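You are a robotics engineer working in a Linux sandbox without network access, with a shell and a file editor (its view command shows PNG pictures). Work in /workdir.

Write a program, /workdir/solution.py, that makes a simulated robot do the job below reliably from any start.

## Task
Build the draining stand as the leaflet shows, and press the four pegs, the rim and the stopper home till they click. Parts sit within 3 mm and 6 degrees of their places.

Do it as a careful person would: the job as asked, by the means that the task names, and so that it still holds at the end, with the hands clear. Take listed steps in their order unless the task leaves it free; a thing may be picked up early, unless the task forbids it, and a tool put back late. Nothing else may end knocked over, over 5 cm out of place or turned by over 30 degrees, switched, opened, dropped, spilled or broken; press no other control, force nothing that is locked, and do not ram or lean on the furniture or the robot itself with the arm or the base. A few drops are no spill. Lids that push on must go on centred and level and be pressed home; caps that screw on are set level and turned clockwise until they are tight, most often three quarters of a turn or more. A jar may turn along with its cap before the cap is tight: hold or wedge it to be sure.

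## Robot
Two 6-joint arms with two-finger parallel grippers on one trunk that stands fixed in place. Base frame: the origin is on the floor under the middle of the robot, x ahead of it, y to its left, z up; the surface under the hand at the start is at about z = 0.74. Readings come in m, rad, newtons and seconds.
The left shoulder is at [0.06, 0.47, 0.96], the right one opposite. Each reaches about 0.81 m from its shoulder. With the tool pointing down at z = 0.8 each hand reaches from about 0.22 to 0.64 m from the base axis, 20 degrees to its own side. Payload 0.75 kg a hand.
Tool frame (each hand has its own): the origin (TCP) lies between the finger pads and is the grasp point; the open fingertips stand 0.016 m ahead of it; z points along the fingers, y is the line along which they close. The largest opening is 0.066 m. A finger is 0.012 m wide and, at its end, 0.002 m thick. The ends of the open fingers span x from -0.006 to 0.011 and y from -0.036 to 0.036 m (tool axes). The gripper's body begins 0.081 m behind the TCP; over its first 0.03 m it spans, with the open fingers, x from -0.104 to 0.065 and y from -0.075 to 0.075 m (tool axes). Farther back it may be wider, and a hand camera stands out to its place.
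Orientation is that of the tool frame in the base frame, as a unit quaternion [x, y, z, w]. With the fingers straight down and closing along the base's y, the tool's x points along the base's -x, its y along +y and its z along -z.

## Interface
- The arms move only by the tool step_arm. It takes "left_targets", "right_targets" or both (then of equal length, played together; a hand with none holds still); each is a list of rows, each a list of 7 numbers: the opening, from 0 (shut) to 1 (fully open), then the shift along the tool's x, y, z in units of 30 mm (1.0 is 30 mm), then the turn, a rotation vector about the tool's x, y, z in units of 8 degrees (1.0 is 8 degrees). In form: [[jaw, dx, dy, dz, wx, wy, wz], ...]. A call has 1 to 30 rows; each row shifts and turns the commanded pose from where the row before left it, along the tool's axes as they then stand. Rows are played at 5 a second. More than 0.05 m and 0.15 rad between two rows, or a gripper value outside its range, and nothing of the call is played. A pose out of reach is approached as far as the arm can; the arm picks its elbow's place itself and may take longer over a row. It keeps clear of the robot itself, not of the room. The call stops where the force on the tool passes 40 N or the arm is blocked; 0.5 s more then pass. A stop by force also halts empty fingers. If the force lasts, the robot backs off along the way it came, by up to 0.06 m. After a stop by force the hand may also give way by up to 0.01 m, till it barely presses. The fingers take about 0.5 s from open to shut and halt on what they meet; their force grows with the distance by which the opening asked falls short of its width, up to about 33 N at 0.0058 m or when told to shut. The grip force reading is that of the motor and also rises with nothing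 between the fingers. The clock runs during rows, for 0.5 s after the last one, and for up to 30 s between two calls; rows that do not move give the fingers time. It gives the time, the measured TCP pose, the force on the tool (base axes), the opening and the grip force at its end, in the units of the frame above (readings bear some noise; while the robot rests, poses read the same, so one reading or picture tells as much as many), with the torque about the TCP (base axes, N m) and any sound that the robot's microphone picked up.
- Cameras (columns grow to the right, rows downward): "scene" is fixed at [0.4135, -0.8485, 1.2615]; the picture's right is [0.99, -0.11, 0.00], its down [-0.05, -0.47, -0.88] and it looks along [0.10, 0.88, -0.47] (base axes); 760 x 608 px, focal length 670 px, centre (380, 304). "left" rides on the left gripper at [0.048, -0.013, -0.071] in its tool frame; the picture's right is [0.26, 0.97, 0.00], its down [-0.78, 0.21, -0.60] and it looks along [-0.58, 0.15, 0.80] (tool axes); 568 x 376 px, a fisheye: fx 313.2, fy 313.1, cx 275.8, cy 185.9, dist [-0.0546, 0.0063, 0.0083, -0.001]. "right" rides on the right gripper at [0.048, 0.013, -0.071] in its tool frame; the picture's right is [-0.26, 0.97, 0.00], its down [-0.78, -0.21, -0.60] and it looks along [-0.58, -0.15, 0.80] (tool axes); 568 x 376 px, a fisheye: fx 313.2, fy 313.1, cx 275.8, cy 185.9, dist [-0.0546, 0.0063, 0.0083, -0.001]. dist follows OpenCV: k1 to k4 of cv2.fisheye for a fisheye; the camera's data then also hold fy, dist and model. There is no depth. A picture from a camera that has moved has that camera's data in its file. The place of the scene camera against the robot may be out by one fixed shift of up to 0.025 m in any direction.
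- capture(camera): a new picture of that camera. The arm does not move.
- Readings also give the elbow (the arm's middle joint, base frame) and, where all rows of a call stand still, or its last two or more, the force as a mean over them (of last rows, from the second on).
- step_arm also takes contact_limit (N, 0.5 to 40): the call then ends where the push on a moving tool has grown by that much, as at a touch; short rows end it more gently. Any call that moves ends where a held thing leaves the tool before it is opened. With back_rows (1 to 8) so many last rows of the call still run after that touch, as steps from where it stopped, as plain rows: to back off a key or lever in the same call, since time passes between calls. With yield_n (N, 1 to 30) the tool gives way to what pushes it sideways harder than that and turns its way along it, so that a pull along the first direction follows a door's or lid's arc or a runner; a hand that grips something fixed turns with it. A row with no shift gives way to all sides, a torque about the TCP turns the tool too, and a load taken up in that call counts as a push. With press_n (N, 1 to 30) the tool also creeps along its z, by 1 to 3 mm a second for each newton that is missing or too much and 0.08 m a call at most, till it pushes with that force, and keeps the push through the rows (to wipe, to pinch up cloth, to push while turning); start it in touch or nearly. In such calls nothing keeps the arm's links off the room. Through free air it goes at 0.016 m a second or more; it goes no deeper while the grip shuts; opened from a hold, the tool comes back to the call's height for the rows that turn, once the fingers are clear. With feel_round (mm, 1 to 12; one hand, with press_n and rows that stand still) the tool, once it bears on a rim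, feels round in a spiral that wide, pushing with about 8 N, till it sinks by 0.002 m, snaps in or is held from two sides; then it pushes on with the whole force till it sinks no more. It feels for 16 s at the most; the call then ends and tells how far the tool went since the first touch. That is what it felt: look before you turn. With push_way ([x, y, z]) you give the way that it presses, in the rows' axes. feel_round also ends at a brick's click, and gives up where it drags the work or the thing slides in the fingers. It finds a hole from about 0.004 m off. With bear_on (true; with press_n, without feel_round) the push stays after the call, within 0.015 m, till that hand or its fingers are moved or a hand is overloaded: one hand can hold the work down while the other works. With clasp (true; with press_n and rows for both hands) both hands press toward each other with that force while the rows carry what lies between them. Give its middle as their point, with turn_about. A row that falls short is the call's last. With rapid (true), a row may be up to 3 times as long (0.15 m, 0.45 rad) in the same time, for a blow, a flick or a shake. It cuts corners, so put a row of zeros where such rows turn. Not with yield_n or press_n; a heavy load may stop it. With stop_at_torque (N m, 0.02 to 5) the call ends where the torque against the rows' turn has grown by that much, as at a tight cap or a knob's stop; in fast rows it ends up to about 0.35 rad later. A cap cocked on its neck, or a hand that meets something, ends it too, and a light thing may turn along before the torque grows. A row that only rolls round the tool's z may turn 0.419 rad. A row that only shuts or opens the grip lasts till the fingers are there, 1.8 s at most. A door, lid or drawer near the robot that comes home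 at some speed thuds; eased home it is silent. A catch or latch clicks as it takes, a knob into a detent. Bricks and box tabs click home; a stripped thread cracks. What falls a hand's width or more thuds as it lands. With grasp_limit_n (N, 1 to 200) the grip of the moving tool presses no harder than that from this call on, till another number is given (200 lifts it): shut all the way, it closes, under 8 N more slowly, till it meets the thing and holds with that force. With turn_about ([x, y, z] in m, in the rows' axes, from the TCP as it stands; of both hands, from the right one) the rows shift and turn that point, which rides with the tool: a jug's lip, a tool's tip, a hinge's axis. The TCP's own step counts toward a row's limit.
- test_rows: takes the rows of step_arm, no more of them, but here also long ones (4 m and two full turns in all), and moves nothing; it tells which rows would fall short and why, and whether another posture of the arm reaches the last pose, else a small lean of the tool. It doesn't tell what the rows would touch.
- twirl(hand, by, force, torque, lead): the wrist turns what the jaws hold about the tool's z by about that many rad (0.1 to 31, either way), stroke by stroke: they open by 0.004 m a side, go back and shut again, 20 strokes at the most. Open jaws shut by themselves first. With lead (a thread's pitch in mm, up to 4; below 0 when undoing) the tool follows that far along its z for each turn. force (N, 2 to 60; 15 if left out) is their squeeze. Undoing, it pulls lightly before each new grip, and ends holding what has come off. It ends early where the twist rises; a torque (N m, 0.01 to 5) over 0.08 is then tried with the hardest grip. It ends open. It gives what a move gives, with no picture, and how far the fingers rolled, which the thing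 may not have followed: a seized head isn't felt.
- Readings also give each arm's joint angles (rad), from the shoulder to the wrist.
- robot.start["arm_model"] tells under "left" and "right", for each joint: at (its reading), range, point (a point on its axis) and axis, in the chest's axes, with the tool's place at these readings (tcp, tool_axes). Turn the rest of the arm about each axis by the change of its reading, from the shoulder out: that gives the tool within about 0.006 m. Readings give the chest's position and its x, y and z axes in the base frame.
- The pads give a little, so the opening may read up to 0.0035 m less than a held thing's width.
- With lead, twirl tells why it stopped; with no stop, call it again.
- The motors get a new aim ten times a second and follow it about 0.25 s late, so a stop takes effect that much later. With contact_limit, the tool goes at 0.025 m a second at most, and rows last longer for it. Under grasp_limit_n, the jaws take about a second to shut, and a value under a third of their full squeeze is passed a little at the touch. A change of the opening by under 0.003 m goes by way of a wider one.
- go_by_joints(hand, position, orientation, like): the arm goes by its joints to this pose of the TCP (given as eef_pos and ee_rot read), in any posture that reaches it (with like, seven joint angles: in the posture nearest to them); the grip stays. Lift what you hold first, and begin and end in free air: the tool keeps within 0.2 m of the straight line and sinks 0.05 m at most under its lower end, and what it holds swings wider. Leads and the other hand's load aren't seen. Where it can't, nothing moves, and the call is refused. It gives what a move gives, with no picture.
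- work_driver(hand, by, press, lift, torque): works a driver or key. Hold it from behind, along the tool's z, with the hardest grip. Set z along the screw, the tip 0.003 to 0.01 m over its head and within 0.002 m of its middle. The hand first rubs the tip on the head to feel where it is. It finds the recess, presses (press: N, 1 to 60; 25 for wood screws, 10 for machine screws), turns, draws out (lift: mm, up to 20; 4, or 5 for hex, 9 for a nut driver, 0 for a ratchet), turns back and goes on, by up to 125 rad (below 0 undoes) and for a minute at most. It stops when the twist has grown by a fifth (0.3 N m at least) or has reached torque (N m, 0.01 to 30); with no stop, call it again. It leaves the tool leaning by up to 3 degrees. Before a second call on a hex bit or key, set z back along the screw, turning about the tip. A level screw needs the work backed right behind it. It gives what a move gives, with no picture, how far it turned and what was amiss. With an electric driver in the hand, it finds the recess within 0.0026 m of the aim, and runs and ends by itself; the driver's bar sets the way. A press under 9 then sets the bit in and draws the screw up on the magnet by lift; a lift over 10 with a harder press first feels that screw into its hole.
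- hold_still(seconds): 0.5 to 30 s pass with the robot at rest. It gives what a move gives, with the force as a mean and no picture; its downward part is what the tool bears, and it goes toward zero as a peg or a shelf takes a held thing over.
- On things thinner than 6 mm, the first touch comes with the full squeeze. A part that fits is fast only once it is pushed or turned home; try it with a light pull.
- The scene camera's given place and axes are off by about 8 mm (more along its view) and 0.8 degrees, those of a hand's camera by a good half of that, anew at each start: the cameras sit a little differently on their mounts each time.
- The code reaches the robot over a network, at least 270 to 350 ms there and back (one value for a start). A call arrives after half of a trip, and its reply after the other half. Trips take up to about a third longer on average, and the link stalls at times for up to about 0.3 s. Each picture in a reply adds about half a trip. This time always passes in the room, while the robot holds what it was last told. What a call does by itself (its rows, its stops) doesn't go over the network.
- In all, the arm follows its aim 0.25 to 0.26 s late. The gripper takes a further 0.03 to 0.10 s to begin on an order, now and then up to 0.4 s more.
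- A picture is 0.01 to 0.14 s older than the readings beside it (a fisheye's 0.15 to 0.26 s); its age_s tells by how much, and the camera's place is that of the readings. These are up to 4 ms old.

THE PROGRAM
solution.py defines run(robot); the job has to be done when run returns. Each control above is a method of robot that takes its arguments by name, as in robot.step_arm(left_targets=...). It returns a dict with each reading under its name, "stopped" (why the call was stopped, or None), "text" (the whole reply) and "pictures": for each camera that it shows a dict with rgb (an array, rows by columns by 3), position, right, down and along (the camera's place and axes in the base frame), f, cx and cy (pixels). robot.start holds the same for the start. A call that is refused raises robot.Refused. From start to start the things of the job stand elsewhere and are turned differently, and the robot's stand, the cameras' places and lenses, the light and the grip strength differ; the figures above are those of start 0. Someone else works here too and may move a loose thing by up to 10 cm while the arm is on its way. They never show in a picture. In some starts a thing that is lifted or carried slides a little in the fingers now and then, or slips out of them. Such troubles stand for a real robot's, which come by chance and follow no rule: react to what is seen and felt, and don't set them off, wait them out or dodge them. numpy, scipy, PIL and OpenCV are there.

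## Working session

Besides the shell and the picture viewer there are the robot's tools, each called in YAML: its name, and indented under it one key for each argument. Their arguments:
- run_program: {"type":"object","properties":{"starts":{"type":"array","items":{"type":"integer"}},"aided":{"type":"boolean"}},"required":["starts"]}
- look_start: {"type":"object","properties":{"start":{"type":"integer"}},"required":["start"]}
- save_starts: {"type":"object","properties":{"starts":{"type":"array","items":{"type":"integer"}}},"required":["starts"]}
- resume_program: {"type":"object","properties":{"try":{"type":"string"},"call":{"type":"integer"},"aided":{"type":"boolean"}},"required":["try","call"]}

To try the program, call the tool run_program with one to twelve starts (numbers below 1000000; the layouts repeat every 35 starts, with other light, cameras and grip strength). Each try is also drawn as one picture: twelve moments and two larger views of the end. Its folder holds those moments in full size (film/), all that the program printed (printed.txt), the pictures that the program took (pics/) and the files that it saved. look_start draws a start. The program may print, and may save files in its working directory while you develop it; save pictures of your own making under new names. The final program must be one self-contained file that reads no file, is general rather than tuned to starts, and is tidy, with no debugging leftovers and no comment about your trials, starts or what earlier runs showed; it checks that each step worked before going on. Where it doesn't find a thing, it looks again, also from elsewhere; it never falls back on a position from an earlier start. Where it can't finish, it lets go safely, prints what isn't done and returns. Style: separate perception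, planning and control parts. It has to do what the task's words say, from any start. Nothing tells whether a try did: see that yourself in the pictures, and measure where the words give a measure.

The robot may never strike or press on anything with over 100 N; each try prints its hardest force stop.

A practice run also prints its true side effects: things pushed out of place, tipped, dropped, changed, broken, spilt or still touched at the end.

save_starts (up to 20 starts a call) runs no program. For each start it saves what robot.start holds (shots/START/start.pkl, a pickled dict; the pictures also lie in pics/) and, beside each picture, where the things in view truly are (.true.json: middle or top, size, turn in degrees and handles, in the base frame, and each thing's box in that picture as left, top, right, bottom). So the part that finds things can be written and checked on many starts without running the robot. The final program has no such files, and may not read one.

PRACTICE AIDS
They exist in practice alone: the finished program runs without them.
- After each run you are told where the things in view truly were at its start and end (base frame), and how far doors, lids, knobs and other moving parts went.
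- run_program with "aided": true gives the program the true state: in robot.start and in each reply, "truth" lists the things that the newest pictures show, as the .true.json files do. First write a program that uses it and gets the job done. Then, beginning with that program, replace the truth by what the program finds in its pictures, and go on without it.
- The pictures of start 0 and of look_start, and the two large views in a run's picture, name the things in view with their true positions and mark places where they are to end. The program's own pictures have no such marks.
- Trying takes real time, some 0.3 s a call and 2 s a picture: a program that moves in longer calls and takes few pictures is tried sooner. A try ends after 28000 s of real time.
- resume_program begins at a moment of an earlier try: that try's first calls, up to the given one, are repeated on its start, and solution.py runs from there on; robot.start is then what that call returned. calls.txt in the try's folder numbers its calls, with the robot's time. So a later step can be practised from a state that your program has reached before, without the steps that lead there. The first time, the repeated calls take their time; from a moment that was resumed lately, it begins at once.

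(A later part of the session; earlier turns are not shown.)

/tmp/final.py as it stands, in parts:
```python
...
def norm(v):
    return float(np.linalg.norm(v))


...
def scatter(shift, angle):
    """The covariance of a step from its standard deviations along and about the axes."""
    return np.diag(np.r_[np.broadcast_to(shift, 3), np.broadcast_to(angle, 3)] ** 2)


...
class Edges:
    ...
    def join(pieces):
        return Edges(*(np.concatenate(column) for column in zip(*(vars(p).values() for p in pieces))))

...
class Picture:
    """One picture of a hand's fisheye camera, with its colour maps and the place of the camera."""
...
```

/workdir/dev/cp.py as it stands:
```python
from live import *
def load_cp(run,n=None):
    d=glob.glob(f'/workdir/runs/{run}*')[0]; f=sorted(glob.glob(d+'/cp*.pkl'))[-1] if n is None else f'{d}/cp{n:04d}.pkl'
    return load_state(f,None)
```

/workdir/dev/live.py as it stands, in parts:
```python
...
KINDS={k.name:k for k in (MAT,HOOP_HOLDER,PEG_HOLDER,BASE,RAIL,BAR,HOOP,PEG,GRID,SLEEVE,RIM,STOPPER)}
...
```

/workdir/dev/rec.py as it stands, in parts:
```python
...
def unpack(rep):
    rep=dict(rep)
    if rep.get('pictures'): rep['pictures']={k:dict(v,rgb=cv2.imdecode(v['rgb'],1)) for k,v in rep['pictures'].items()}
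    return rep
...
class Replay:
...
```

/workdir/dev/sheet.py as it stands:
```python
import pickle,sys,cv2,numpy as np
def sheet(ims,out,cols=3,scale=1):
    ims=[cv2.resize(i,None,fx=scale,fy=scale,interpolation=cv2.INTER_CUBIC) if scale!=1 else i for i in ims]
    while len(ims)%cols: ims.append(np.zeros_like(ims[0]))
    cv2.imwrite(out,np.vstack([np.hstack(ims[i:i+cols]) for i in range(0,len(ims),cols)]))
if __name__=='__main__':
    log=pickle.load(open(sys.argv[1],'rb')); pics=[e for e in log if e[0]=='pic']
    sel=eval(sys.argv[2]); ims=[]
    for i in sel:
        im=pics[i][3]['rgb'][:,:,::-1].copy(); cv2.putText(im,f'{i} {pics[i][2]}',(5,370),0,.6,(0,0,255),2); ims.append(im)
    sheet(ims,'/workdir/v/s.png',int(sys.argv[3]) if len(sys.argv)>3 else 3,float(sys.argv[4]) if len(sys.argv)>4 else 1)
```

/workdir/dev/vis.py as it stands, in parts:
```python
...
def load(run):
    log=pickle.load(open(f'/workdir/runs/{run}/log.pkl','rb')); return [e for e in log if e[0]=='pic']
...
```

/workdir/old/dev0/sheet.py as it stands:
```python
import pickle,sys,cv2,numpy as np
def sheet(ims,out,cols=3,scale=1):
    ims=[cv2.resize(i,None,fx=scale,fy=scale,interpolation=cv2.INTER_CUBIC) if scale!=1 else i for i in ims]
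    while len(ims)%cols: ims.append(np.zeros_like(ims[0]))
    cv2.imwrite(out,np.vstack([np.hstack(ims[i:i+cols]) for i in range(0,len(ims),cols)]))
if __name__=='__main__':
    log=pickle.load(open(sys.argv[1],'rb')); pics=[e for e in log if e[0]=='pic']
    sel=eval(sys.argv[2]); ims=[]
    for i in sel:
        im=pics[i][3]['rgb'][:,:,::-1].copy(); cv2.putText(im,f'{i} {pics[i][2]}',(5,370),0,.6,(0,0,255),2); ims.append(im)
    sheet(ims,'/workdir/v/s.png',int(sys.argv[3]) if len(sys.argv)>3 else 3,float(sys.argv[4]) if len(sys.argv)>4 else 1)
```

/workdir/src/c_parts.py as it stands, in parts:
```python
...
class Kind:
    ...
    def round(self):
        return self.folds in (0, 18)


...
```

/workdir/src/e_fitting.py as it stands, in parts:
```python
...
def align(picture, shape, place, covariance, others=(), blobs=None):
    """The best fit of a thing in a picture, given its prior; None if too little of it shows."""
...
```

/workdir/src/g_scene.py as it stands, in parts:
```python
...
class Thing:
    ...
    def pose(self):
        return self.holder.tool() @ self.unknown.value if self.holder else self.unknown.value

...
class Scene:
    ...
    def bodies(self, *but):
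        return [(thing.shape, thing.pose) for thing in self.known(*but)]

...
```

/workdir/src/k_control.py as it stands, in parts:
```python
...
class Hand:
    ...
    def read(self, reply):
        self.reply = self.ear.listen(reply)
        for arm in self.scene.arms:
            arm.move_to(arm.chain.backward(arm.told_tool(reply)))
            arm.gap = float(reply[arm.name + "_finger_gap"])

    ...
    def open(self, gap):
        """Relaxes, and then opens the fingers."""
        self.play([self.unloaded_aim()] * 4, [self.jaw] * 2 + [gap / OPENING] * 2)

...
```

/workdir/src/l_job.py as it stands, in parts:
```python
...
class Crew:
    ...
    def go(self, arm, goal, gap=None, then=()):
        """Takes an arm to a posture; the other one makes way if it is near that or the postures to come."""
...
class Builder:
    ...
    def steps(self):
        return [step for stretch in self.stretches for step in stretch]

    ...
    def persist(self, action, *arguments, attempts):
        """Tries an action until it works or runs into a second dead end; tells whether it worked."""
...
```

```bash
cd /workdir; cat src/d_camera.py src/e_fitting.py src/f_kinematics.py; cat mk.py
```

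```text
from c_parts import *  # DEV
# ======================================================================================
# Perception, part 1: pictures, colours and edges.
# ======================================================================================


class Picture:
    """One picture of a hand's fisheye camera, with its colour maps and the place of the camera."""

    def __init__(self, data, cast=(0, 0)):
        self.data = data
        self.rgb = np.asarray(data["rgb"])
        self.focal = np.array([data["f"], data.get("fy", data["f"])])
        self.centre = np.array([data["cx"], data["cy"]]) - 0.5
        self.dist = np.array(data["dist"])
        axes = np.array([data["right"], data["down"], data["along"]]).T
        self.told = pose(data["position"], Rotation.from_matrix(axes).as_matrix())
        self.pose = self.told
        self.height, self.width = self.rgb.shape[:2]
        self.smooth = cv2.GaussianBlur(self.rgb.astype(np.float32), (0, 0), 0.7)
        self.blocked = np.zeros((self.height, self.width), np.uint8)
        self.colours = self.classify(cast)

    def tints(self):
        """By how much each pixel is more red and more blue than it is green."""
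        logs = np.log(cv2.GaussianBlur(self.smooth, (0, 0), 0.8) + 6)
        return logs[..., ::2] - logs[..., 1:2]

    def classify(self, cast):
        """How well each pixel fits each colour, from 0 to 1, given the camera's colour cast."""
        red, blue = np.moveaxis(self.tints() - np.float32(cast), -1, 0)
        warm = red - blue
        bright = np.maximum(np.maximum(self.smooth[..., 0], self.smooth[..., 1]), self.smooth[..., 2])
        return {
            GREEN: ramp(-np.maximum(red, blue), 0.14, 0.32),
            WOOD: ramp(warm, 0.13, 0.29) * ramp(red, -0.10, 0.0) * ramp(red, 0.40, 0.26),
            BROWN: ramp(red, 0.17, 0.28) * ramp(red, 0.7, 0.55),
            WHITE: ramp(np.abs(warm), 0.38, 0.24) * ramp(np.abs(red + blue), 0.45, 0.3) * ramp(bright, 70, 120),
            BLACK: ramp(bright, 72, 44) * ramp(np.abs(warm), 0.42, 0.24) * ramp(red + blue, -0.5, -0.3),
            BLUE: ramp(-warm, 0.16, 0.30) * ramp(-warm, 0.78, 0.64),
            STEEL: ramp(warm, 0.42, 0.28) * ramp(red + blue, -0.45, -0.3),
        }

    @cached_property
    def spots(self):
        """The middles of small dark spots that lie in groups on a grey or bluish ground."""
        shade = np.log(self.smooth[..., 2] + 12)
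        lines = (np.ones((1, 11)), np.ones((11, 1)), np.eye(9), np.eye(9)[::-1])
        dips = [cv2.morphologyEx(shade, cv2.MORPH_CLOSE, line.astype(np.uint8)) - shade for line in lines]
        least, most = (cv2.GaussianBlur(pick(dips, axis=0), (0, 0), 0.8) for pick in (np.min, np.max))
        ground = cv2.blur(self.colours[STEEL], (11, 11))
        peaks = (least > 0.06) & (least > 0.35 * most) & (least >= cv2.dilate(least, np.ones((5, 5))))
        rows, columns = np.nonzero(peaks & (ground > 0.9) & (self.blocked == 0))
        spots = np.c_[columns, rows].astype(float)
        if len(spots) < 6:
            return spots[:0]
        groups = spots[np.argsort(np.linalg.norm(spots[:, None] - spots, axis=2), axis=1)[:, :6]]
        long, wide = np.linalg.svd(groups - groups.mean(axis=1, keepdims=True), compute_uv=False).T
        return spots[(wide > 0.3 * long) & (long < 70)]

    def pixels(self, points):
        """Where points, given in the camera's frame, show."""
        off = np.maximum(np.hypot(points[:, 0], points[:, 1]), 1e-12)
        angle = np.arctan2(off, points[:, 2])
        return points[:, :2] * (self.bend(angle) / off)[:, None] * self.focal + self.centre

    def bend(self, angle):
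        square = np.minimum(angle, 1.4) ** 2
        k = self.dist
        return angle * (1 + square * (k[0] + square * (k[1] + square * (k[2] + square * k[3]))))

    def project(self, points):
        return self.pixels(carry(inverse(self.pose), np.atleast_2d(points)))

    def sights(self, pixels):
        """The lines of sight of pixels, in the base frame."""
        flat = (np.atleast_2d(pixels) - self.centre) / self.focal
        off = np.maximum(np.linalg.norm(flat, axis=1), 1e-9)
        table = np.linspace(0, 1.4, 400)
        angle = np.interp(off, self.bend(table), table)
        return np.c_[flat * (np.sin(angle) / off)[:, None], np.cos(angle)] @ self.pose[:3, :3].T

    def on_level(self, pixels, z):
        """Where the lines of sight of pixels meet the level plane at height z."""
        ways = self.sights(pixels)
        return self.pose[:3, 3] + ways * ((z - self.pose[2, 3]) / np.minimum(ways[:, 2], -1e-3))[:, None]

    def block_out(self, hulls):
        """Marks the pixels behind convex pieces, given by their corners, and those outside the lens's circle."""
        mask = np.zeros_like(self.blocked)
        between = np.linspace(0, 1, 8, endpoint=False)[None, :, None]
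        for hull in hulls:
            points = carry(inverse(self.pose), hull)
            if points[:, 2].max() > 0.005:
                points[:, 2] = np.maximum(points[:, 2], 0.002)
                order = cv2.convexHull((points[:, :2] / points[:, 2:]).astype(np.float32), returnPoints=False)[:, 0]
                ways = unit(points[order])
                line = (ways[:, None] * (1 - between) + np.roll(ways, -1, axis=0)[:, None] * between).reshape(-1, 3)
                cv2.fillPoly(mask, [np.rint(self.pixels(line)).astype(np.int32)], 1)
        rows, columns = np.ogrid[:self.height, :self.width]
        mask[np.hypot(columns - self.centre[0], rows - self.centre[1]) > 1.0 * self.focal[0]] = 1
        self.blocked = cv2.dilate(mask, cv2.getStructuringElement(cv2.MORPH_ELLIPSE, (11, 11)))

    def open_at(self, pixels, border=4):
        """Which pixels lie in the picture and not behind the robot."""
        column, row = np.rint(np.clip(pixels, -1, 1e4)).astype(int).T
        inside = (column >= border) & (column < self.width - border) & (row >= border) & (row < self.height - border)
        inside[inside] = self.blocked[row[inside], column[inside]] == 0
        return inside

    def find_edges(self, pixels, normals, edges, reach):
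        """Along each normal, the offset (px) of the best edge of the right kind, and its strength."""
        stride = 0.5 if reach <= 6 else 1.0
        side, half = int(2.5 / stride), int(1 / stride)
        offsets = np.arange(-int(reach / stride) - side - 1, int(reach / stride) + side + 2) * stride
        places = pixels[:, None] + offsets[None, :, None] * normals[:, None]
        along = normals[:, None, ::-1] * (1, -1) * np.where(edges.kind == SPOT, 0.3, 1.0)[:, None, None]
        rgb = sum(sample(self.smooth, places + k * along) for k in (-1, 0, 1)) / 3
        own = np.zeros(places.shape[:2], np.float32)
        for colour in np.unique(edges.colour):
            own[edges.colour == colour] = sample(self.colours[colour], places[edges.colour == colour])

        def at(values, shift):
            return values[:, side + shift:len(offsets) - side + shift]

        fall = at(rgb, -half) - at(rgb, half)
        level = 25 + 0.5 * (at(rgb, -half) + at(rgb, half)).max(axis=2)
        by_colour = ((edges.kind == OUTLINE) & (edges.colour != WHITE) & (edges.colour != BLACK))[:, None]
        dark = ((edges.kind == OUTLINE) & (edges.colour == BLACK))[:, None]
        steep = np.where(by_colour | (edges.kind == SEAM)[:, None], np.linalg.norm(fall, axis=2),
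                         np.maximum(fall.mean(axis=2) * np.where(dark, -1.7, 1.7), 0))
        parting = np.maximum(ramp(at(own, -side) - at(own, side), 0.1, 0.6), 0.4 * ramp(steep / level, 0.2, 0.4))
        gate = at(own, -side) * np.where(by_colour, parting, 1)
        peak = (steep[:, 1:-1] >= steep[:, :-2]) & (steep[:, 1:-1] > steep[:, 2:])
        contrast = (steep / level)[:, 1:-1]
        strength = peak * gate[:, 1:-1] * ramp(contrast, 0.04, 0.18)
        centres = offsets[side + 1:-side - 1]
        best = np.argmax(strength * (0.4 + np.minimum(contrast, 0.8)) / (1 + (centres / reach) ** 2), axis=1)
        rows = np.arange(len(pixels))
        a, b, c = (steep[rows, best + k] for k in range(3))
        found = centres[best] + stride * 0.5 * (a - c) / np.minimum(a - 2 * b + c, -1e-6) * peak[rows, best]
        return found, strength[rows, best] * self.open_at(pixels + found[:, None] * normals, 2)


def sample(image, pixels):
    """The values of an image at a table of pixels."""
    return cv2.remap(image, pixels.astype(np.float32), None, cv2.INTER_LINEAR, borderMode=cv2.BORDER_REPLICATE)
from d_camera import *  # DEV
# ======================================================================================
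# Perception, part 2: laying a shape over a picture until its edges fit.
# ======================================================================================

EDGE_NOISE = 0.7            # px, of one edge sample
OUTLINE_BIAS = 0.25         # px by which blur may swell or shrink a whole outline


def shown_edges(picture, shape, place, others):
    """The edges of a thing that a picture should show, and their share of all that face the camera.

    An outline does not count where something of its own colour lies behind it.
    """
    eye = picture.pose[:3, 3]
    edges = shape.edges(carry(inverse(place), eye))
    points = carry(place, edges.point)
    keep, sights = picture.open_at(picture.project(points)), unit(points - eye)
    for other, other_place in others:
        if keep.any():
            back, alike = inverse(other_place), (edges.kind[keep] == OUTLINE) & np.isin(edges.colour[keep], list(other.colours))
            ends = points[keep] + np.where(alike, 0.5, -3 * MM)[:, None] * sights[keep]
            keep[keep] = ~other.hides(carry(back, eye), carry(back, ends), -1 * MM if other is MAT.shape else 0.9 * MM)
    return edges[keep], edges.weight[keep].sum() / max(edges.weight.sum(), 1e-9)


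class Overlay:
    """Edges as they show in a picture, and how they move there with a step of their thing."""

    def __init__(self, picture, edges, place):
        self.edges = edges
        points = carry(place, edges.point)
        self.pixels = picture.project(points)
        shift = np.stack([(picture.project(points + 1e-5 * axis) - self.pixels) / 1e-5 for axis in np.eye(3)], axis=2)
        self.motion = np.concatenate([shift, np.cross((points - place[:3, 3])[:, None], shift)], axis=2)
        normals = unit(np.einsum("nij,nj->ni", shift, edges.tangent @ place[:3, :3].T))[:, ::-1] * (1, -1)
        inward = np.einsum("nij,nj->ni", shift, edges.inward @ place[:3, :3].T)
        self.normals = np.where((np.sum(normals * inward, axis=1) > 0)[:, None], -normals, normals)
        self.slope = np.einsum("ni,nij->nj", self.normals, self.motion)

    def doubt(self, covariance):
        """By how many pixels the edges may be off."""
        return float(np.sqrt(np.mean(np.sum(self.slope @ covariance * self.slope, axis=1))))


@dataclass
class Fit:
    """Where a thing fits a picture best, what that tells about its pose, and how well it fits."""
    pose: np.ndarray
    information: np.ndarray
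    pull: np.ndarray            # the gradient that the edges still have against the prior
    share: float                # the share of the thing's edges that show
    shown: float                # the number of edge samples that show
    found: float                # the number of those that were found in their places
    surprise: float             # the distance from the prior, in standard deviations
    creases: float              # above zero where its holes and creases are borne out, below where they are missing
    overlay: Overlay  # DEV
    hits: np.ndarray  # DEV

    @property
    def agreement(self):
        return self.found / self.shown


def merit(fit):
    return fit.found * fit.agreement if fit else 0.0


class Blobs:
    """A picture's colour maps, blurred to several scales, for finding a thing from far off."""

    def __init__(self, picture, maps=None):
        self.picture, self.maps, self.blurred = picture, dict(maps or {}), {}

    def map(self, colour, scale):
        picture = self.picture
        if colour not in self.maps:
            self.maps[colour] = spot_map(picture, picture.spots) if colour == STEEL else picture.colours[colour]
        if (colour, scale) not in self.blurred:
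            known = (picture.blocked == 0).astype(np.float32)
            size = (2 * int(scale * 1.2) + 1,) * 2
            total, count = (cv2.blur(cv2.blur(m, size), size) for m in (self.maps[colour] * known, known))
            self.blurred[colour, scale] = total / np.maximum(count, 0.05)
        return self.blurred[colour, scale]

    def scores(self, overlay, steps, scale):
        """How well the outlines fit the colours after each of many steps."""
        edges = overlay.edges
        pixels = overlay.pixels + (steps @ overlay.motion.reshape(-1, 6).T).reshape(len(steps), -1, 2)
        usable = self.picture.open_at(pixels.reshape(-1, 2)).reshape(pixels.shape[:2])
        response = np.zeros(pixels.shape[:2])
        for colour in np.unique(edges.colour):
            mine = edges.colour == colour
            image, across = self.map(colour, scale), overlay.normals[mine] * (scale + 1.5)
            if colour == STEEL:
                response[:, mine] = sample(image, pixels[:, mine])
            else:
                response[:, mine] = sample(image, pixels[:, mine] - across) - sample(image, pixels[:, mine] + across)
        return np.mean(response * usable, axis=1)


def spot_map(picture, spots):
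    image = np.zeros((picture.height, picture.width), np.float32)
    for spot in spots.astype(int):
        cv2.circle(image, tuple(map(int, spot)), 3, 1.0, -1)
    return image


def coarse_overlay(picture, shape, place, others):
    edges, _ = shown_edges(picture, shape, place, others)
    edges = edges[(edges.kind == OUTLINE) | (edges.kind == SPOT)]
    return Overlay(picture, edges[::len(edges) // 130 + 1], place) if len(edges) >= 8 else None


def search(blobs, shape, place, covariance, others):
    """The pose within the prior at which a thing's outline fits the colours best, by annealed sampling."""
    random = np.random.default_rng(0)
    stiffness, spread, best = np.linalg.inv(covariance), covariance, place
    for _ in range(7):
        overlay = coarse_overlay(blobs.picture, shape, best, others)
        if overlay is None:
            break
        doubt = overlay.doubt(spread)
        scale = 8 if doubt > 14 else 4 if doubt > 6 else 2 if doubt > 2.5 else 1
        steps = random.standard_normal((500, 6)) @ np.linalg.cholesky(spread).T
        steps[0] = 0
        offsets = steps + difference(best, place)
        scores = blobs.scores(overlay, steps, scale)
        scores -= 0.006 * max(scores.max(), 0.05) * np.sum(offsets @ stiffness * offsets, axis=1)
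        elite = steps[np.argsort(-scores)[:30]]
        best = nudged(best, elite[:5].mean(axis=0))
        spread = 0.8 * np.cov(elite.T) + 0.1 * spread
        if doubt < 1.5:
            break
    return best


def refine(picture, shape, start, place, covariance, others, reaches):
    """Pulls a thing from a starting pose onto the nearest edges; place and covariance are its prior."""
    stiffness = np.zeros((7, 7))
    stiffness[:6, :6], stiffness[6, 6] = np.linalg.inv(covariance), OUTLINE_BIAS ** -2
    best = start
    for k, reach in enumerate(reaches):
        if k == 0 or k == len(reaches) - 1 or reaches[k - 1] > 4:
            edges, share = shown_edges(picture, shape, best, others)
            if len(edges) < 8:
                return None
        overlay = Overlay(picture, edges, best)
        offset, strength = picture.find_edges(overlay.pixels, overlay.normals, edges, reach)
        slope = np.c_[overlay.slope, edges.kind == OUTLINE]
        step, prior = np.zeros(7), np.r_[difference(best, place), 0]
        for width in np.maximum(np.array([1, 0.6, 0.4, 0.3]) * reach, 0.9):
            weight = strength * edges.weight / (1 + ((offset - slope @ step) / width) ** 2) ** 2 / max(EDGE_NOISE, reach / 4) ** 2
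            information = slope.T @ (slope * weight[:, None])
            step = np.linalg.solve(information + stiffness, slope.T @ (weight * offset) - stiffness @ prior)
        best = nudged(best, step[:6])
    hits = edges.weight * ramp(strength, 0.1, 0.5) * (np.abs(offset - slope @ step) < 1.1)
    information = information[:6, :6] - np.outer(information[6, :6], information[6, :6]) / (information[6, 6] + stiffness[6, 6])
    moved = difference(best, place)
    pull = stiffness[:6, :6] @ moved
    creases = np.sum((hits - 0.4 * edges.weight)[edges.kind == CREASE])
    return Fit(best, information, pull, share, edges.weight.sum(), hits.sum(), float(np.sqrt(moved @ pull)), creases, overlay, hits)  # DEV
    return Fit(best, information, pull, share, edges.weight.sum(), hits.sum(), float(np.sqrt(moved @ pull)), creases)


def align(picture, shape, place, covariance, others=(), blobs=None):
    """The best fit of a thing in a picture, given its prior; None if too little of it shows."""
    edges, _ = shown_edges(picture, shape, place, others)
    if len(edges) < 8:
        return None
    doubt = Overlay(picture, edges, place).doubt(covariance)
    if doubt < 1.0:
        return refine(picture, shape, place, place, covariance, others, (3, 2))
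    fits = [refine(picture, shape, place, place, covariance, others, (8, 5, 3, 2) if doubt > 2 else (5, 3, 2))]
    if doubt > 3 and (doubt > 6 or fits[0] is None or fits[0].agreement < 0.7):
        start = search(blobs or Blobs(picture), shape, place, covariance, others)
        fits.append(refine(picture, shape, start, place, covariance, others, (3, 3, 2, 2) if shape is SLEEVE.shape else (7, 4, 3, 2)))
    return max(fits, key=merit)
from e_fitting import *  # DEV
# ======================================================================================
# The kinematics of an arm.
# ======================================================================================

MOVING_JOINTS = [0, 1, 3, 4, 5, 6]


class Chain:
    """A waist, a shoulder, an elbow and a spherical wrist, measured from the robot's arm model."""

    def __init__(self, model, chest):
        angles, points, axes = (np.array(model[key], float)[MOVING_JOINTS] for key in ("at", "point", "axis"))
        self.limits = np.array(model["range"], float)[MOVING_JOINTS]
        self.sense = np.sign(axes[0, 2])
        self.shoulder = points[1] + chest
        upper = points[2] - points[1]
        self.upper, self.fore, self.hand = norm(upper), norm(points[4] - points[2]), norm(model["tcp"] - points[4])
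        self.crook = np.arctan2(upper @ about_z(self.sense * angles[0])[:, 0], upper[2]) - angles[1]

    def links(self, joints):
        """The elbow, the wrist and the tool's pose, for one posture or many."""
        joints = np.moveaxis(joints, -1, 0)
        waist = about_z(self.sense * joints[0])
        forearm = waist @ about_y(joints[1] + joints[2])
        elbow = self.shoulder + self.upper * (waist @ about_y(joints[1] + self.crook))[..., 2]
        wrist = elbow + self.fore * forearm[..., 2]
        tool = forearm @ about_z(self.sense * joints[3]) @ about_y(joints[4]) @ about_z(self.sense * joints[5])
        return elbow, wrist, pose(wrist + self.hand * tool[..., 2], tool)

    def knuckle(self, joints):
        """The corner of the upper arm, just behind the elbow."""
        return self.shoulder + self.upper * (about_z(self.sense * joints[..., 0]) @ about_y(joints[..., 1]))[..., 2]

    def forward(self, joints):
        return self.links(joints)[2]

    def backward(self, tools):
        """The joints for one pose or many (elbow up, wrist bent down); NaN where they are out of reach."""
        way = tools[..., :3, 3] - self.hand * tools[..., :3, 2] - self.shoulder
        span = np.linalg.norm(way, axis=-1)
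        cosine = (span ** 2 - self.upper ** 2 - self.fore ** 2) / (2 * self.upper * self.fore)
        bend = np.arccos(np.where(np.abs(cosine) <= 1, cosine, np.nan))
        waist = np.arctan2(way[..., 1], way[..., 0])
        lift = np.arctan2(np.hypot(way[..., 0], way[..., 1]), way[..., 2]) \
            - np.arctan2(self.fore * np.sin(bend), self.upper + self.fore * np.cos(bend))
        rest = np.swapaxes(about_z(waist) @ about_y(lift + bend), -1, -2) @ tools[..., :3, :3]
        roll = np.arctan2(rest[..., 1, 2], rest[..., 0, 2])
        pitch = np.arccos(np.clip(rest[..., 2, 2], -1, 1))
        spin = np.arctan2(rest[..., 2, 1], -rest[..., 2, 0])
        return np.stack([self.sense * waist, lift - self.crook, bend + self.crook,
                         self.sense * roll, pitch, self.sense * spin], axis=-1)

    def jacobian(self, joints):
        """The step of the tool for each joint's turn."""
        elbow, wrist, tool = self.links(joints)
        waist = about_z(self.sense * joints[0])
        forearm = waist @ about_y(joints[1] + joints[2])
        axes = np.array([self.sense * EZ, waist[:, 1], waist[:, 1], self.sense * forearm[:, 2],
                         (forearm @ about_z(self.sense * joints[3]))[:, 1], self.sense * tool[:3, 2]])
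        points = np.array([self.shoulder, self.shoulder, elbow, wrist, wrist, wrist])
        return np.c_[np.cross(axes, tool[:3, 3] - points), axes].T
"""mk.py            -> dev stub for a whole run
mk.py RUN CALL [job] -> dev stub that resumes from a checkpoint
mk.py final      -> the self-contained program"""
import sys,glob,re
a=sys.argv[1:]
if a[:1]==['final']:
    text='\n\n'.join(''.join(l for l in open(f) if not l.rstrip().endswith('# DEV')).strip('\n')+'\n' for f in sorted(glob.glob('/workdir/src/[a-z]_*.py')))
    text=re.sub(r'\n{4,}','\n\n\n',text)
    text=text.replace('surprise: float','surprise: float').replace('float(np.sqrt(moved @ pull)),\n               )','float(np.sqrt(moved @ pull)))')
    open(a[1] if len(a)>1 else '/workdir/solution.py','w').write(text)
else:
    args=''
    if a:
        d=glob.glob(f'/workdir/runs/{a[0]}*')[0]; args=f", resume='{d}/cp{int(a[1]):04d}.pkl', base={a[1]}"
        if len(a)>2: args+=f", job=__import__('jobs').{a[2]}"
    open('/workdir/solution.py','w').write(f"import sys; sys.path[:0]=['/workdir/dev','/workdir/src']\nimport live\ndef run(robot):\n    live.go(robot{args})\n")
```

```bash
cd /workdir; grep -l CRASH runs/0[12]*/printed.txt | tail; grep -h "found peg bar\|found rail" runs/02*/say.txt runs/01[5-9]*/say.txt | grep -v "^3[0-9] " | cut -c1-120 | head -40; grep -n "peg bar" runs/024_start176/say.txt | cut -c1-150 | head -30; cat dev/rp.py
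```

```text
runs/010_start8/printed.txt
runs/011_start8/printed.txt
50    found peg bar 0.71 [451.97 172.04 762.  ] T0
260    found peg bar 0.85 [451.53 507.12 748.76] T2
306    found peg bar 0.48 [460.98  46.18 799.13] T0
319    found peg bar 0.6 [401.98  36.51 765.84] T90
348    found peg bar 0.81 [ 434.98 -253.78  761.1 ] T156
184    found peg bar 0.73 [386.57  22.92 761.93] T1
237    found peg bar 0.83 [393.31 138.97 774.8 ] T24
240    found peg bar 0.68 [385.78  21.89 762.  ] T0
219    found peg bar 0.78 [396.82 129.82 773.49] T22
224    found peg bar 0.8 [397.99   2.53 762.16] T0
245    found peg bar 0.77 [365.91  60.01 761.29] T2
68    found peg bar 0.91 [371.59  16.31 762.03] T0
68    found rail 0.95 [356.61 246.52 760.87] T0
68    found rail 0.95 [418.26 280.11 760.97] T0
256    found peg bar 0.64 [406.87  74.2  765.96] T90
278    found peg bar 0.79 [529.6  506.26 747.76] T175
298    found peg bar 0.94 [533.51 493.32 748.07] T180
318    found peg bar 0.92 [534.71 494.22 747.95] T179
339    found peg bar 0.77 [531.45 493.3  747.93] T177
361    found peg bar 0.84 [530.14 493.27 748.22] T180
382    found peg bar 0.76 [533.1  494.86 747.98] T179
405    found peg bar 0.81 [534.05 493.92 748.1 ] T179
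425    found peg bar 0.79 [532.06 492.01 748.07] T180
254    found peg bar 0.72 [399.16 133.15 773.34] T16
68    found peg bar 0.84 [343.41 -18.43 762.14] T0
68    found rail 0.9 [522.79 470.53 749.25] T0
68    found rail 0.84 [329.94 330.08 761.  ] T0
236    found peg bar 0.7 [434.45  54.16 779.98] T5
56    found peg bar 0.83 [398.4  176.21 762.55] T0
342    found peg bar 0.6 [400.22  33.12 767.  ] T104
369    found peg bar 0.79 [ 366.21 -214.01  761.44] T12
377    found peg bar 0.66 [342.98 -21.56 762.21] T0
48    found peg bar 0.77 [369.62 -77.28 761.51] T1
424    found peg bar 0.54 [376.46  56.38 768.85] T1
439    found peg bar 0.52 [376.43  56.3  768.82] T1
473    found peg bar 0.58 [376.84  55.44 782.16] T129
513    found peg bar 0.59 [373.69  47.72 773.73] T110
526    found peg bar 0.56 [371.28  55.48 780.9 ] T129
428    found peg bar 0.57 [364.25  48.88 769.01] T1
441    found peg bar 0.53 [364.26  48.89 769.01] T1
2:34    found peg bar 0.85 [371.68  10.94 761.93] T0
125:277 == checkpoint peg bar real 1297 cpu 195
127:277  grip peg bar left cost 0.2 (0, 0, np.float64(11.0)) lean 10 gap 45
133:288 INJECT drop of peg bar at row 3/9
134:290 SETBACK the peg bar slipped out of the fingers
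135:306    found peg bar 0.48 [460.98  46.18 799.13] T0
136:319    found peg bar 0.6 [401.98  36.51 765.84] T90
138:319  aside peg bar to [ 437.81 -259.06  761.  ] yaw 60
139:319  grip peg bar right cost 1.4 (0, np.float64(10.0), np.float64(10.0)) lean 20 gap 37
140:323    MOVED peg bar [-0.58 -0.14 -0.77  0.24  0.17  0.41] 78 0.76 -> 88 0.90
145:348    found peg bar 0.81 [ 434.98 -253.78  761.1 ] T156
146:348 SETBACK no hand can take the peg bar to its seat
149:348 SETBACK no hand can get at the peg bar
152:348 SETBACK no hand can get at the peg bar
153:348 == checkpoint peg bar real 1635 cpu 262
"""rp.py RUN:CP:UPTO ...: replays logged replies from a checkpoint with the present code"""
from live import *
import jobs,shutil
for a in sys.argv[1:]:
    run,cp,upto=a.split(':'); d=glob.glob(f'/workdir/runs/{run}*')[0]; R=rec.Replay(d+'/log.pkl',int(upto)); R.n=int(cp); out=f'/tmp/rp_{run}_{cp}'; shutil.rmtree(out,ignore_errors=True); os.makedirs(out)
    txt=open(d+'/say.txt').read(); first=re.search(rf'^{cp} == checkpoint (.*) real',txt,re.M).group(1) if (re:=__import__('re')) else 0
    def job(B):
        todo=[s for s in B.steps() if not s.done]; k=next(i for i,s in enumerate(todo) if s.part.kind.name==first)
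        for s in todo[k:]: hook('checkpoint',B,s.part); B.persist(B.mount,s,attempts=9)
    go(R,resume=f'{d}/cp{int(cp):04d}.pkl',job=job,out=out,save=False); print('#',a); print(open(out+'/say.txt').read())
```

```bash
cd /workdir/dev; cat > t19.py <<'E'
from live import *
import h_finding,jobs,shutil,re
import l_job
orig=h_finding.find_loose
def fl(scene,thing,views,least,further=()):
    r=orig(scene,thing,views,least,further)
    if r and thing.kind is BAR:
        for place in (thing.pose, thing.pose@pose(2*thing.shape.middle,UPTURNED)):
            out=[]
            for v in views:
                f=align(v.picture,thing.shape,place,scatter(1*MM,1*DEG),scene.bodies(thing),v.blobs)
                if f:
                    e=f.overlay.edges; hole=(e.kind==CREASE)&(e.weight>0.99)
                    out.append(f'{f.agreement:.2f}/{f.creases:.0f}/h{hole.sum()}:{f.hits[hole].sum():.0f}')
            print(np.round(place[:3,2],2),' '.join(out))
    return r
h_finding.find_loose=fl
for a in sys.argv[1:]:
    run,cp,upto=a.split(':'); d=glob.glob(f'/workdir/runs/{run}*')[0]; R=rec.Replay(d+'/log.pkl',int(upto)); R.n=int(cp); out=f'/tmp/rp_{run}_{cp}'; shutil.rmtree(out,ignore_errors=True); os.makedirs(out)
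    def job(B):
        s=next(s for s in B.steps() if s.part.kind is BAR); B.persist(B.mount,s,attempts=9)
    go(R,resume=f'{d}/cp{int(cp):04d}.pkl',job=job,out=out,save=False); print('#',a); print(open(out+'/say.txt').read())
E
grep -l "found peg bar.*T\(90\|104\|1[12][0-9]\)" ../runs/0[12]*/say.txt; python t19.py 024_start176:277:350 | cut -c1-330
```

```text
../runs/015_start40/say.txt
../runs/015_start49/say.txt
../runs/018_start30/say.txt
../runs/018_start32/say.txt
../runs/024_start176/say.txt
replay diverged at 291 step_arm capture
# 024_start176:277:350
277 base shift [-0.  0.  0.]
277  grip peg bar left cost 0.2 (0, 0, np.float64(11.0)) lean 10 gap 45
283    settle [-1.25  1.04 -2.29]
284    settle [ 2.48 -2.07  0.4 ]
285    settle [0.75 0.1  1.02]
286    gripped 27.2 of 28.0
288    held 0.94 gap 27.2
289    watch 0.00 -> 0.67
291 == checkpoint  real 2 cpu 2
```

```bash
cd /workdir/dev; cat rec.py; cat > t19.py <<'E'
from cp import *
def obs(run):
    f=open(glob.glob(f'/workdir/runs/{run}*')[0]+'/obs.pkl','rb'); o=[]
    while True:
        try: o.append(pickle.load(f))
        except EOFError: return o
for run,lo,hi in (('024_start176',300,325),):
    for o in obs(run):
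        if lo<=o['n']<=hi: t=[t for t in o['things'] if t[0]=='peg bar'][0]; print(o['n'],o['arm'],t[1],np.round(t[2][:3,2],2),t[5])
E
python t19.py | cut -c1-200; grep -h "found peg bar.*T\(90\|104\|1[12][0-9]\)" ../runs/0[12]*/say.txt
```

```text
import pickle,cv2,numpy as np,os
class Rec:
    """wraps the robot, logs every reply (pictures as png bytes)"""
    def __init__(s,robot,name='log.pkl'):
        s.r=robot; s.Refused=robot.Refused; s.start=robot.start; s.f=open(name,'wb'); s.n=0; s.last=[]; s.put('start',{},robot.start)
    def put(s,name,kw,rep):
        rep=dict(rep)
        if rep.get('pictures'): rep['pictures']={k:dict(v,rgb=cv2.imencode('.png',np.asarray(v['rgb']),[cv2.IMWRITE_PNG_COMPRESSION,1])[1]) for k,v in rep['pictures'].items()}
        pickle.dump((name,kw,rep),s.f); s.f.flush()
    def __getattr__(s,name):
        if name.startswith('__'): raise AttributeError(name)
        def call(**kw):
            s.n+=1; s.last=s.last[-1:]+[kw.get('camera')]
            try: rep=getattr(s.r,name)(**kw)
            except s.Refused as e: pickle.dump((name,kw,{'refused':str(e)}),s.f); raise
            s.put(name,kw,rep); return rep
        return call
def read(path):
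    f=open(path,'rb'); out=[]
    while True:
        try: out.append(pickle.load(f))
        except EOFError: return out
def unpack(rep):
    rep=dict(rep)
    if rep.get('pictures'): rep['pictures']={k:dict(v,rgb=cv2.imdecode(v['rgb'],1)) for k,v in rep['pictures'].items()}
    return rep
class End(BaseException): pass
class Replay:
    class Refused(Exception): pass
    def __init__(s,path,upto=None):
        s.log=read(path); s.start=unpack(s.log[0][2]); s.n=0; s.last=[]; s.upto=upto or len(s.log)-1
    def __getattr__(s,name):
        if name.startswith('__'): raise AttributeError(name)
        def call(**kw):
            if s.n>=s.upto: raise End()
            s.n+=1; s.last=s.last[-1:]+[kw.get('camera')]; nm,k,rep=s.log[s.n]
            if nm!=name: print('replay diverged at',s.n,nm,name); raise End()
            if 'refused' in rep: raise s.Refused(rep['refused'])
            return unpack(rep)
        return call
306 left False [0. 0. 1.] None
306 left False [0. 0. 1.] None
306 left False [0. 0. 1.] None
306 right False [0. 0. 1.] None
306 right False [0. 0. 1.] None
306 right False [0. 0. 1.] None
319 left False [0. 0. 1.] None
319 left False [0. 0. 1.] None
319 left False [0. 0. 1.] None
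319 right False [0. 0. 1.] None
319 right False [0. 0. 1.] None
319 right False [0. 0. 1.] None
306 left True [ 1.  0. -0.] 0.7195760399152681
306 left True [ 1.  0. -0.] 0.44871794871794873
306 left True [ 1.  0. -0.] 0.20271761324629384
306 right True [ 1.  0. -0.] 0.24330900243309006
306 right True [ 1.  0. -0.] 0.29883071368688086
306 right True [ 1.  0. -0.] 0.3800790254552086
319 left True [1.   0.01 0.  ] 0.5126726889406797
319 left True [1.   0.01 0.  ] 0.23207907031264638
319 left True [1.   0.01 0.  ] 0.25659259318691385
319 right True [ 1.    0.01 -0.  ] 0.7247209544701169
319 right True [ 1.    0.01 -0.  ] 0.7504693810274464
319 right True [ 1.    0.01 -0.  ] 0.3557851493788161
323 right True [ 1.    0.02 -0.  ] 0.9028176652048712
256    found peg bar 0.64 [406.87  74.2  765.96] T90
342    found peg bar 0.6 [400.22  33.12 767.  ] T104
473    found peg bar 0.58 [376.84  55.44 782.16] T129
513    found peg bar 0.59 [373.69  47.72 773.73] T110
526    found peg bar 0.56 [371.28  55.48 780.9 ] T129
476    found peg bar 0.56 [361.18  49.44 781.59] T128
319    found peg bar 0.6 [401.98  36.51 765.84] T90
```

```bash
cd /workdir; ls runs/024_start176/ov | sed -n '/^03[012]/p' | tr '\n' ' '; cat dev/ovs.py; python dev/ovs.py 024_start176 306-323 3 0.7
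```

```text
0306l.jpg 0306r.jpg 0319l.jpg 0319r.jpg 0323r.jpg 0328r.jpg import sys,glob,cv2
from sheet import sheet
d=glob.glob(f'/workdir/runs/{sys.argv[1]}*')[0]; ims=[]
for a in sys.argv[2].split(','):
    lo,hi=(a.split('-')+[a])[:2] if '-' in a else (a,a)
    for f in sorted(glob.glob(d+'/ov/*.jpg')):
        if int(lo)<=int(f.split('/')[-1][:4])<=int(hi): ims.append(cv2.imread(f))
sheet(ims,'/workdir/v/s.png',int(sys.argv[3]) if len(sys.argv)>3 else 2,float(sys.argv[4]) if len(sys.argv)>4 else 1); print(len(ims))
5
```

View /workdir/v/s.png

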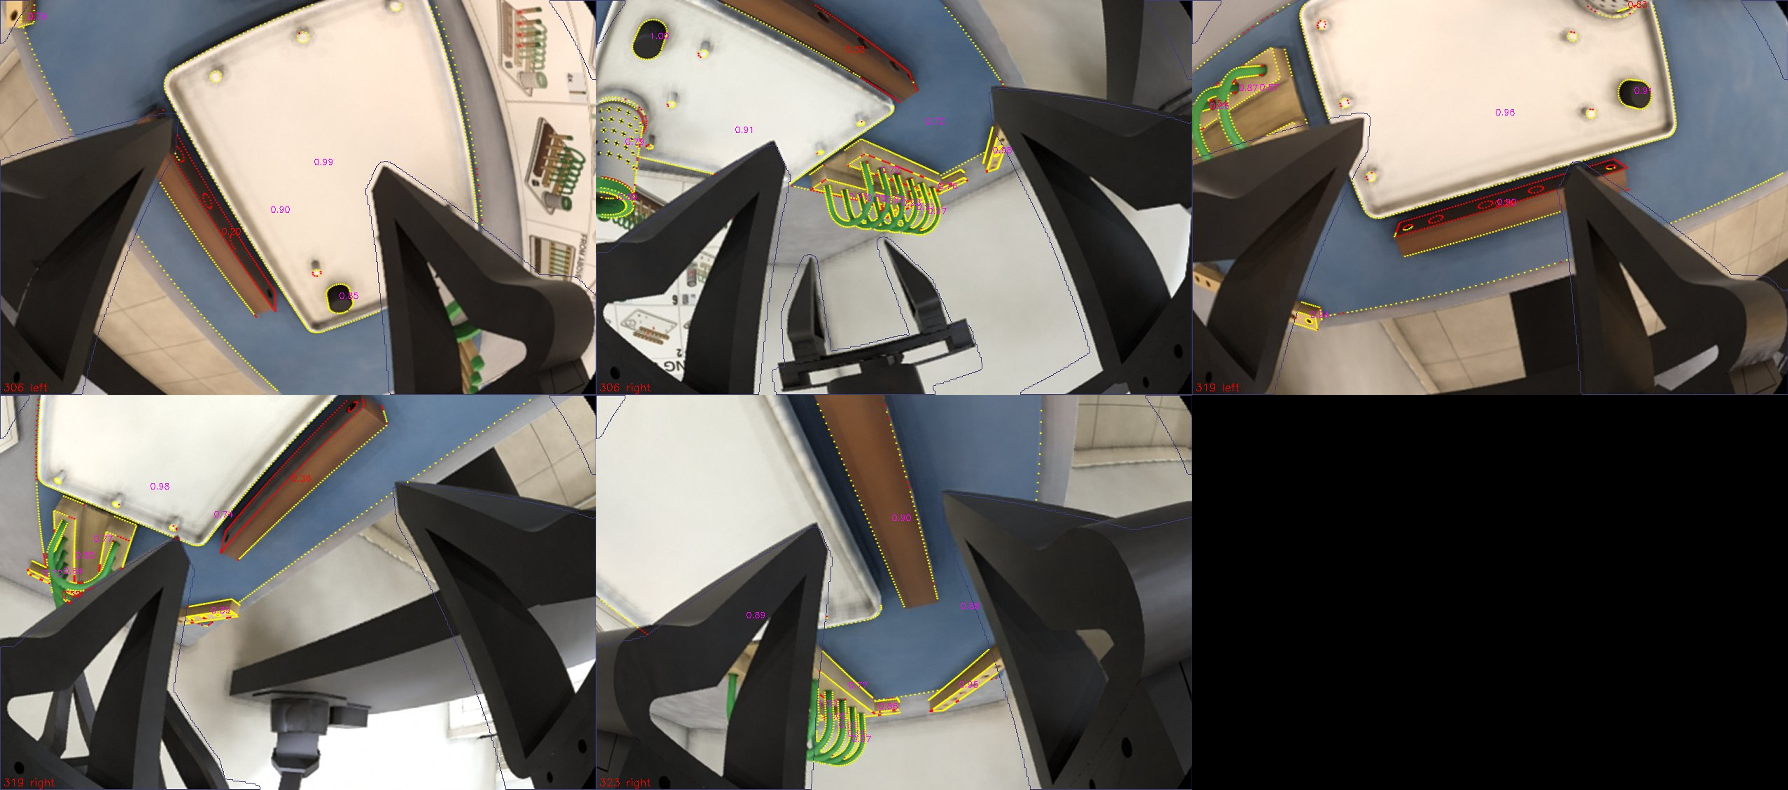

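```bash
cd /workdir/dev; cat > t19.py <<'E'
from cp import *
def obs(run):
    f=open(glob.glob(f'/workdir/runs/{run}*')[0]+'/obs.pkl','rb'); o=[]
    while True:
        try: o.append(pickle.load(f))
        except EOFError: return o
import re
for run in ('024_start176','015_start40','015_start49','018_start30','018_start32'):
    d=glob.glob(f'/workdir/runs/{run}*')[0]; log=rec.read(d+'/log.pkl'); O=obs(run)
    B=load_cp(run); S=B.scene
    for m in list(re.finditer(r'^(\d+)    found peg bar (\S+) .* T(\d+)',open(d+'/say.txt').read(),re.M))[:3]:
        n=int(m[1])
        if n<70: continue
        os_=[o for o in O if n-30<=o['n']<=n and [t for t in o['things'] if t[0]=='peg bar'][0][1] and not [t for t in o['things'] if t[0]=='peg bar'][0][3] and o['n']>n-16]
        if not os_: continue
        place=[t for t in os_[-1]['things'] if t[0]=='peg bar'][0][2]
        others=[(KINDS[t[0]].shape,t[2]) for t in os_[-1]['things'] if t[1] and t[0]!='peg bar']
        pics=[]
        for o in os_:
            c=[(norm(np.array(r['pictures'][o['arm']]['position'])-o['cam'][:3,3]),k) for k,(nm,kw,r) in enumerate(log) if n-40<k<=n and nm=='capture' and kw['camera']==o['arm']]
            p=Picture(rec.unpack(log[min(c)[1]][2])['pictures'][o['arm']],getattr(S,o['arm']).cast); p.pose=o['cam']; p.blocked=np.unpackbits(o['blocked'])[:p.blocked.size].reshape(p.blocked.shape); pics.append(p)
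        print(run,m[0])
        for pl in (place,place@pose(2*BAR.shape.middle,UPTURNED)):
            fs=[align(p,BAR.shape,pl,VIEW_NOISE,others) for p in pics]
            def h(f): e=f.overlay.edges; return (e.kind==CREASE)&(e.weight>.99)
            print('   ',np.round(pl[:3,2],2),f'creases {sum(f.creases for f in fs if f):.0f}',f'holes {sum(f.hits[h(f)].sum() for f in fs if f):.0f}/{sum(h(f).sum() for f in fs if f)}',' '.join(f'{f.creases:.0f}' for f in fs if f))
E
python t19.py 2>&1| cut -c1-200
```

```text
024_start176 306    found peg bar 0.48 [460.98  46.18 799.13] T0
    [ 1.  0. -0.] creases -91 holes 7/116 0 0 -28 -17 -46 0
    [-1. -0.  0.] creases -40 holes 3/44 -25 0 0 0 0 -14
024_start176 319    found peg bar 0.6 [401.98  36.51 765.84] T90
    [ 1.    0.01 -0.  ] creases -185 holes 34/280 0 0 -27 -17 -47 0 0 -37 -33 0 0 -24
    [-1.   -0.01  0.  ] creases 25 holes 190/210 10 0 0 0 0 -14 -17 0 0 20 27 0
015_start40 256    found peg bar 0.64 [406.87  74.2  765.96] T90
    [ 1.    0.01 -0.  ] creases -66 holes 5/84 0 0 -19 -48 0 0
    [-1.   -0.01  0.  ] creases -70 holes 15/112 -17 -10 0 0 0 -42
015_start40 278    found peg bar 0.79 [529.6  506.26 747.76] T175
    [ 0.02  0.04 -1.  ] creases 0 holes 0/0 0 0 0
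    [-0.02 -0.04  1.  ] creases -52 holes 54/238 -21 -10 -22
015_start49 342    found peg bar 0.6 [400.22  33.12 767.  ] T104
    [-0.98  0.02 -0.19] creases 0 holes 0/0 0 0 0 0 0 0
    [ 0.98 -0.02  0.19] creases -107 holes 3/165 0 -51 0 -37 0 -19
015_start49 369    found peg bar 0.79 [ 366.21 -214.01  761.44] T12
    [-0.14  0.    0.99] creases 283 holes 435/504 38 47 44 43 53 58
    [ 0.14 -0.   -0.99] creases 0 holes 0/0 0 0 0 0 0 0
018_start30 424    found peg bar 0.54 [376.46  56.38 768.85] T1
    [ 0.82  0.03 -0.57] creases -2 holes 0/0 0 -2 0 0 0 0 0 0
    [-0.82 -0.03  0.57] creases -117 holes 28/202 0 0 -28 -8 -6 -34 -32 -10
018_start30 439    found peg bar 0.52 [376.43  56.3  768.82] T1
    [ 0.81  0.03 -0.59] creases 0 holes 0/0 0 0 0 0 0 0 0 0 0 0 0 0
    [-0.81 -0.03  0.59] creases -216 holes 44/436 -29 -9 -9 -37 -33 -10 0 -18 -23 -21 0 -27
018_start32 428    found peg bar 0.57 [364.25  48.88 769.01] T1
    [-0.78 -0.01 -0.63] creases 0 holes 0/0 0 0 0 0 0 0 0 0
    [0.78 0.01 0.63] creases -108 holes 21/187 -15 -6 -14 0 -34 -16 -20 -3
018_start32 441    found peg bar 0.53 [364.26  48.89 769.01] T1
    [-0.78 -0.01 -0.62] creases 0 holes 0/0 0 0 0 0 0 0 0 0 0 0 0 0
    [0.78 0.01 0.62] creases -227 holes 25/398 -13 0 -39 -17 -27 0 -35 -15 -7 -7 -35 -32
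```

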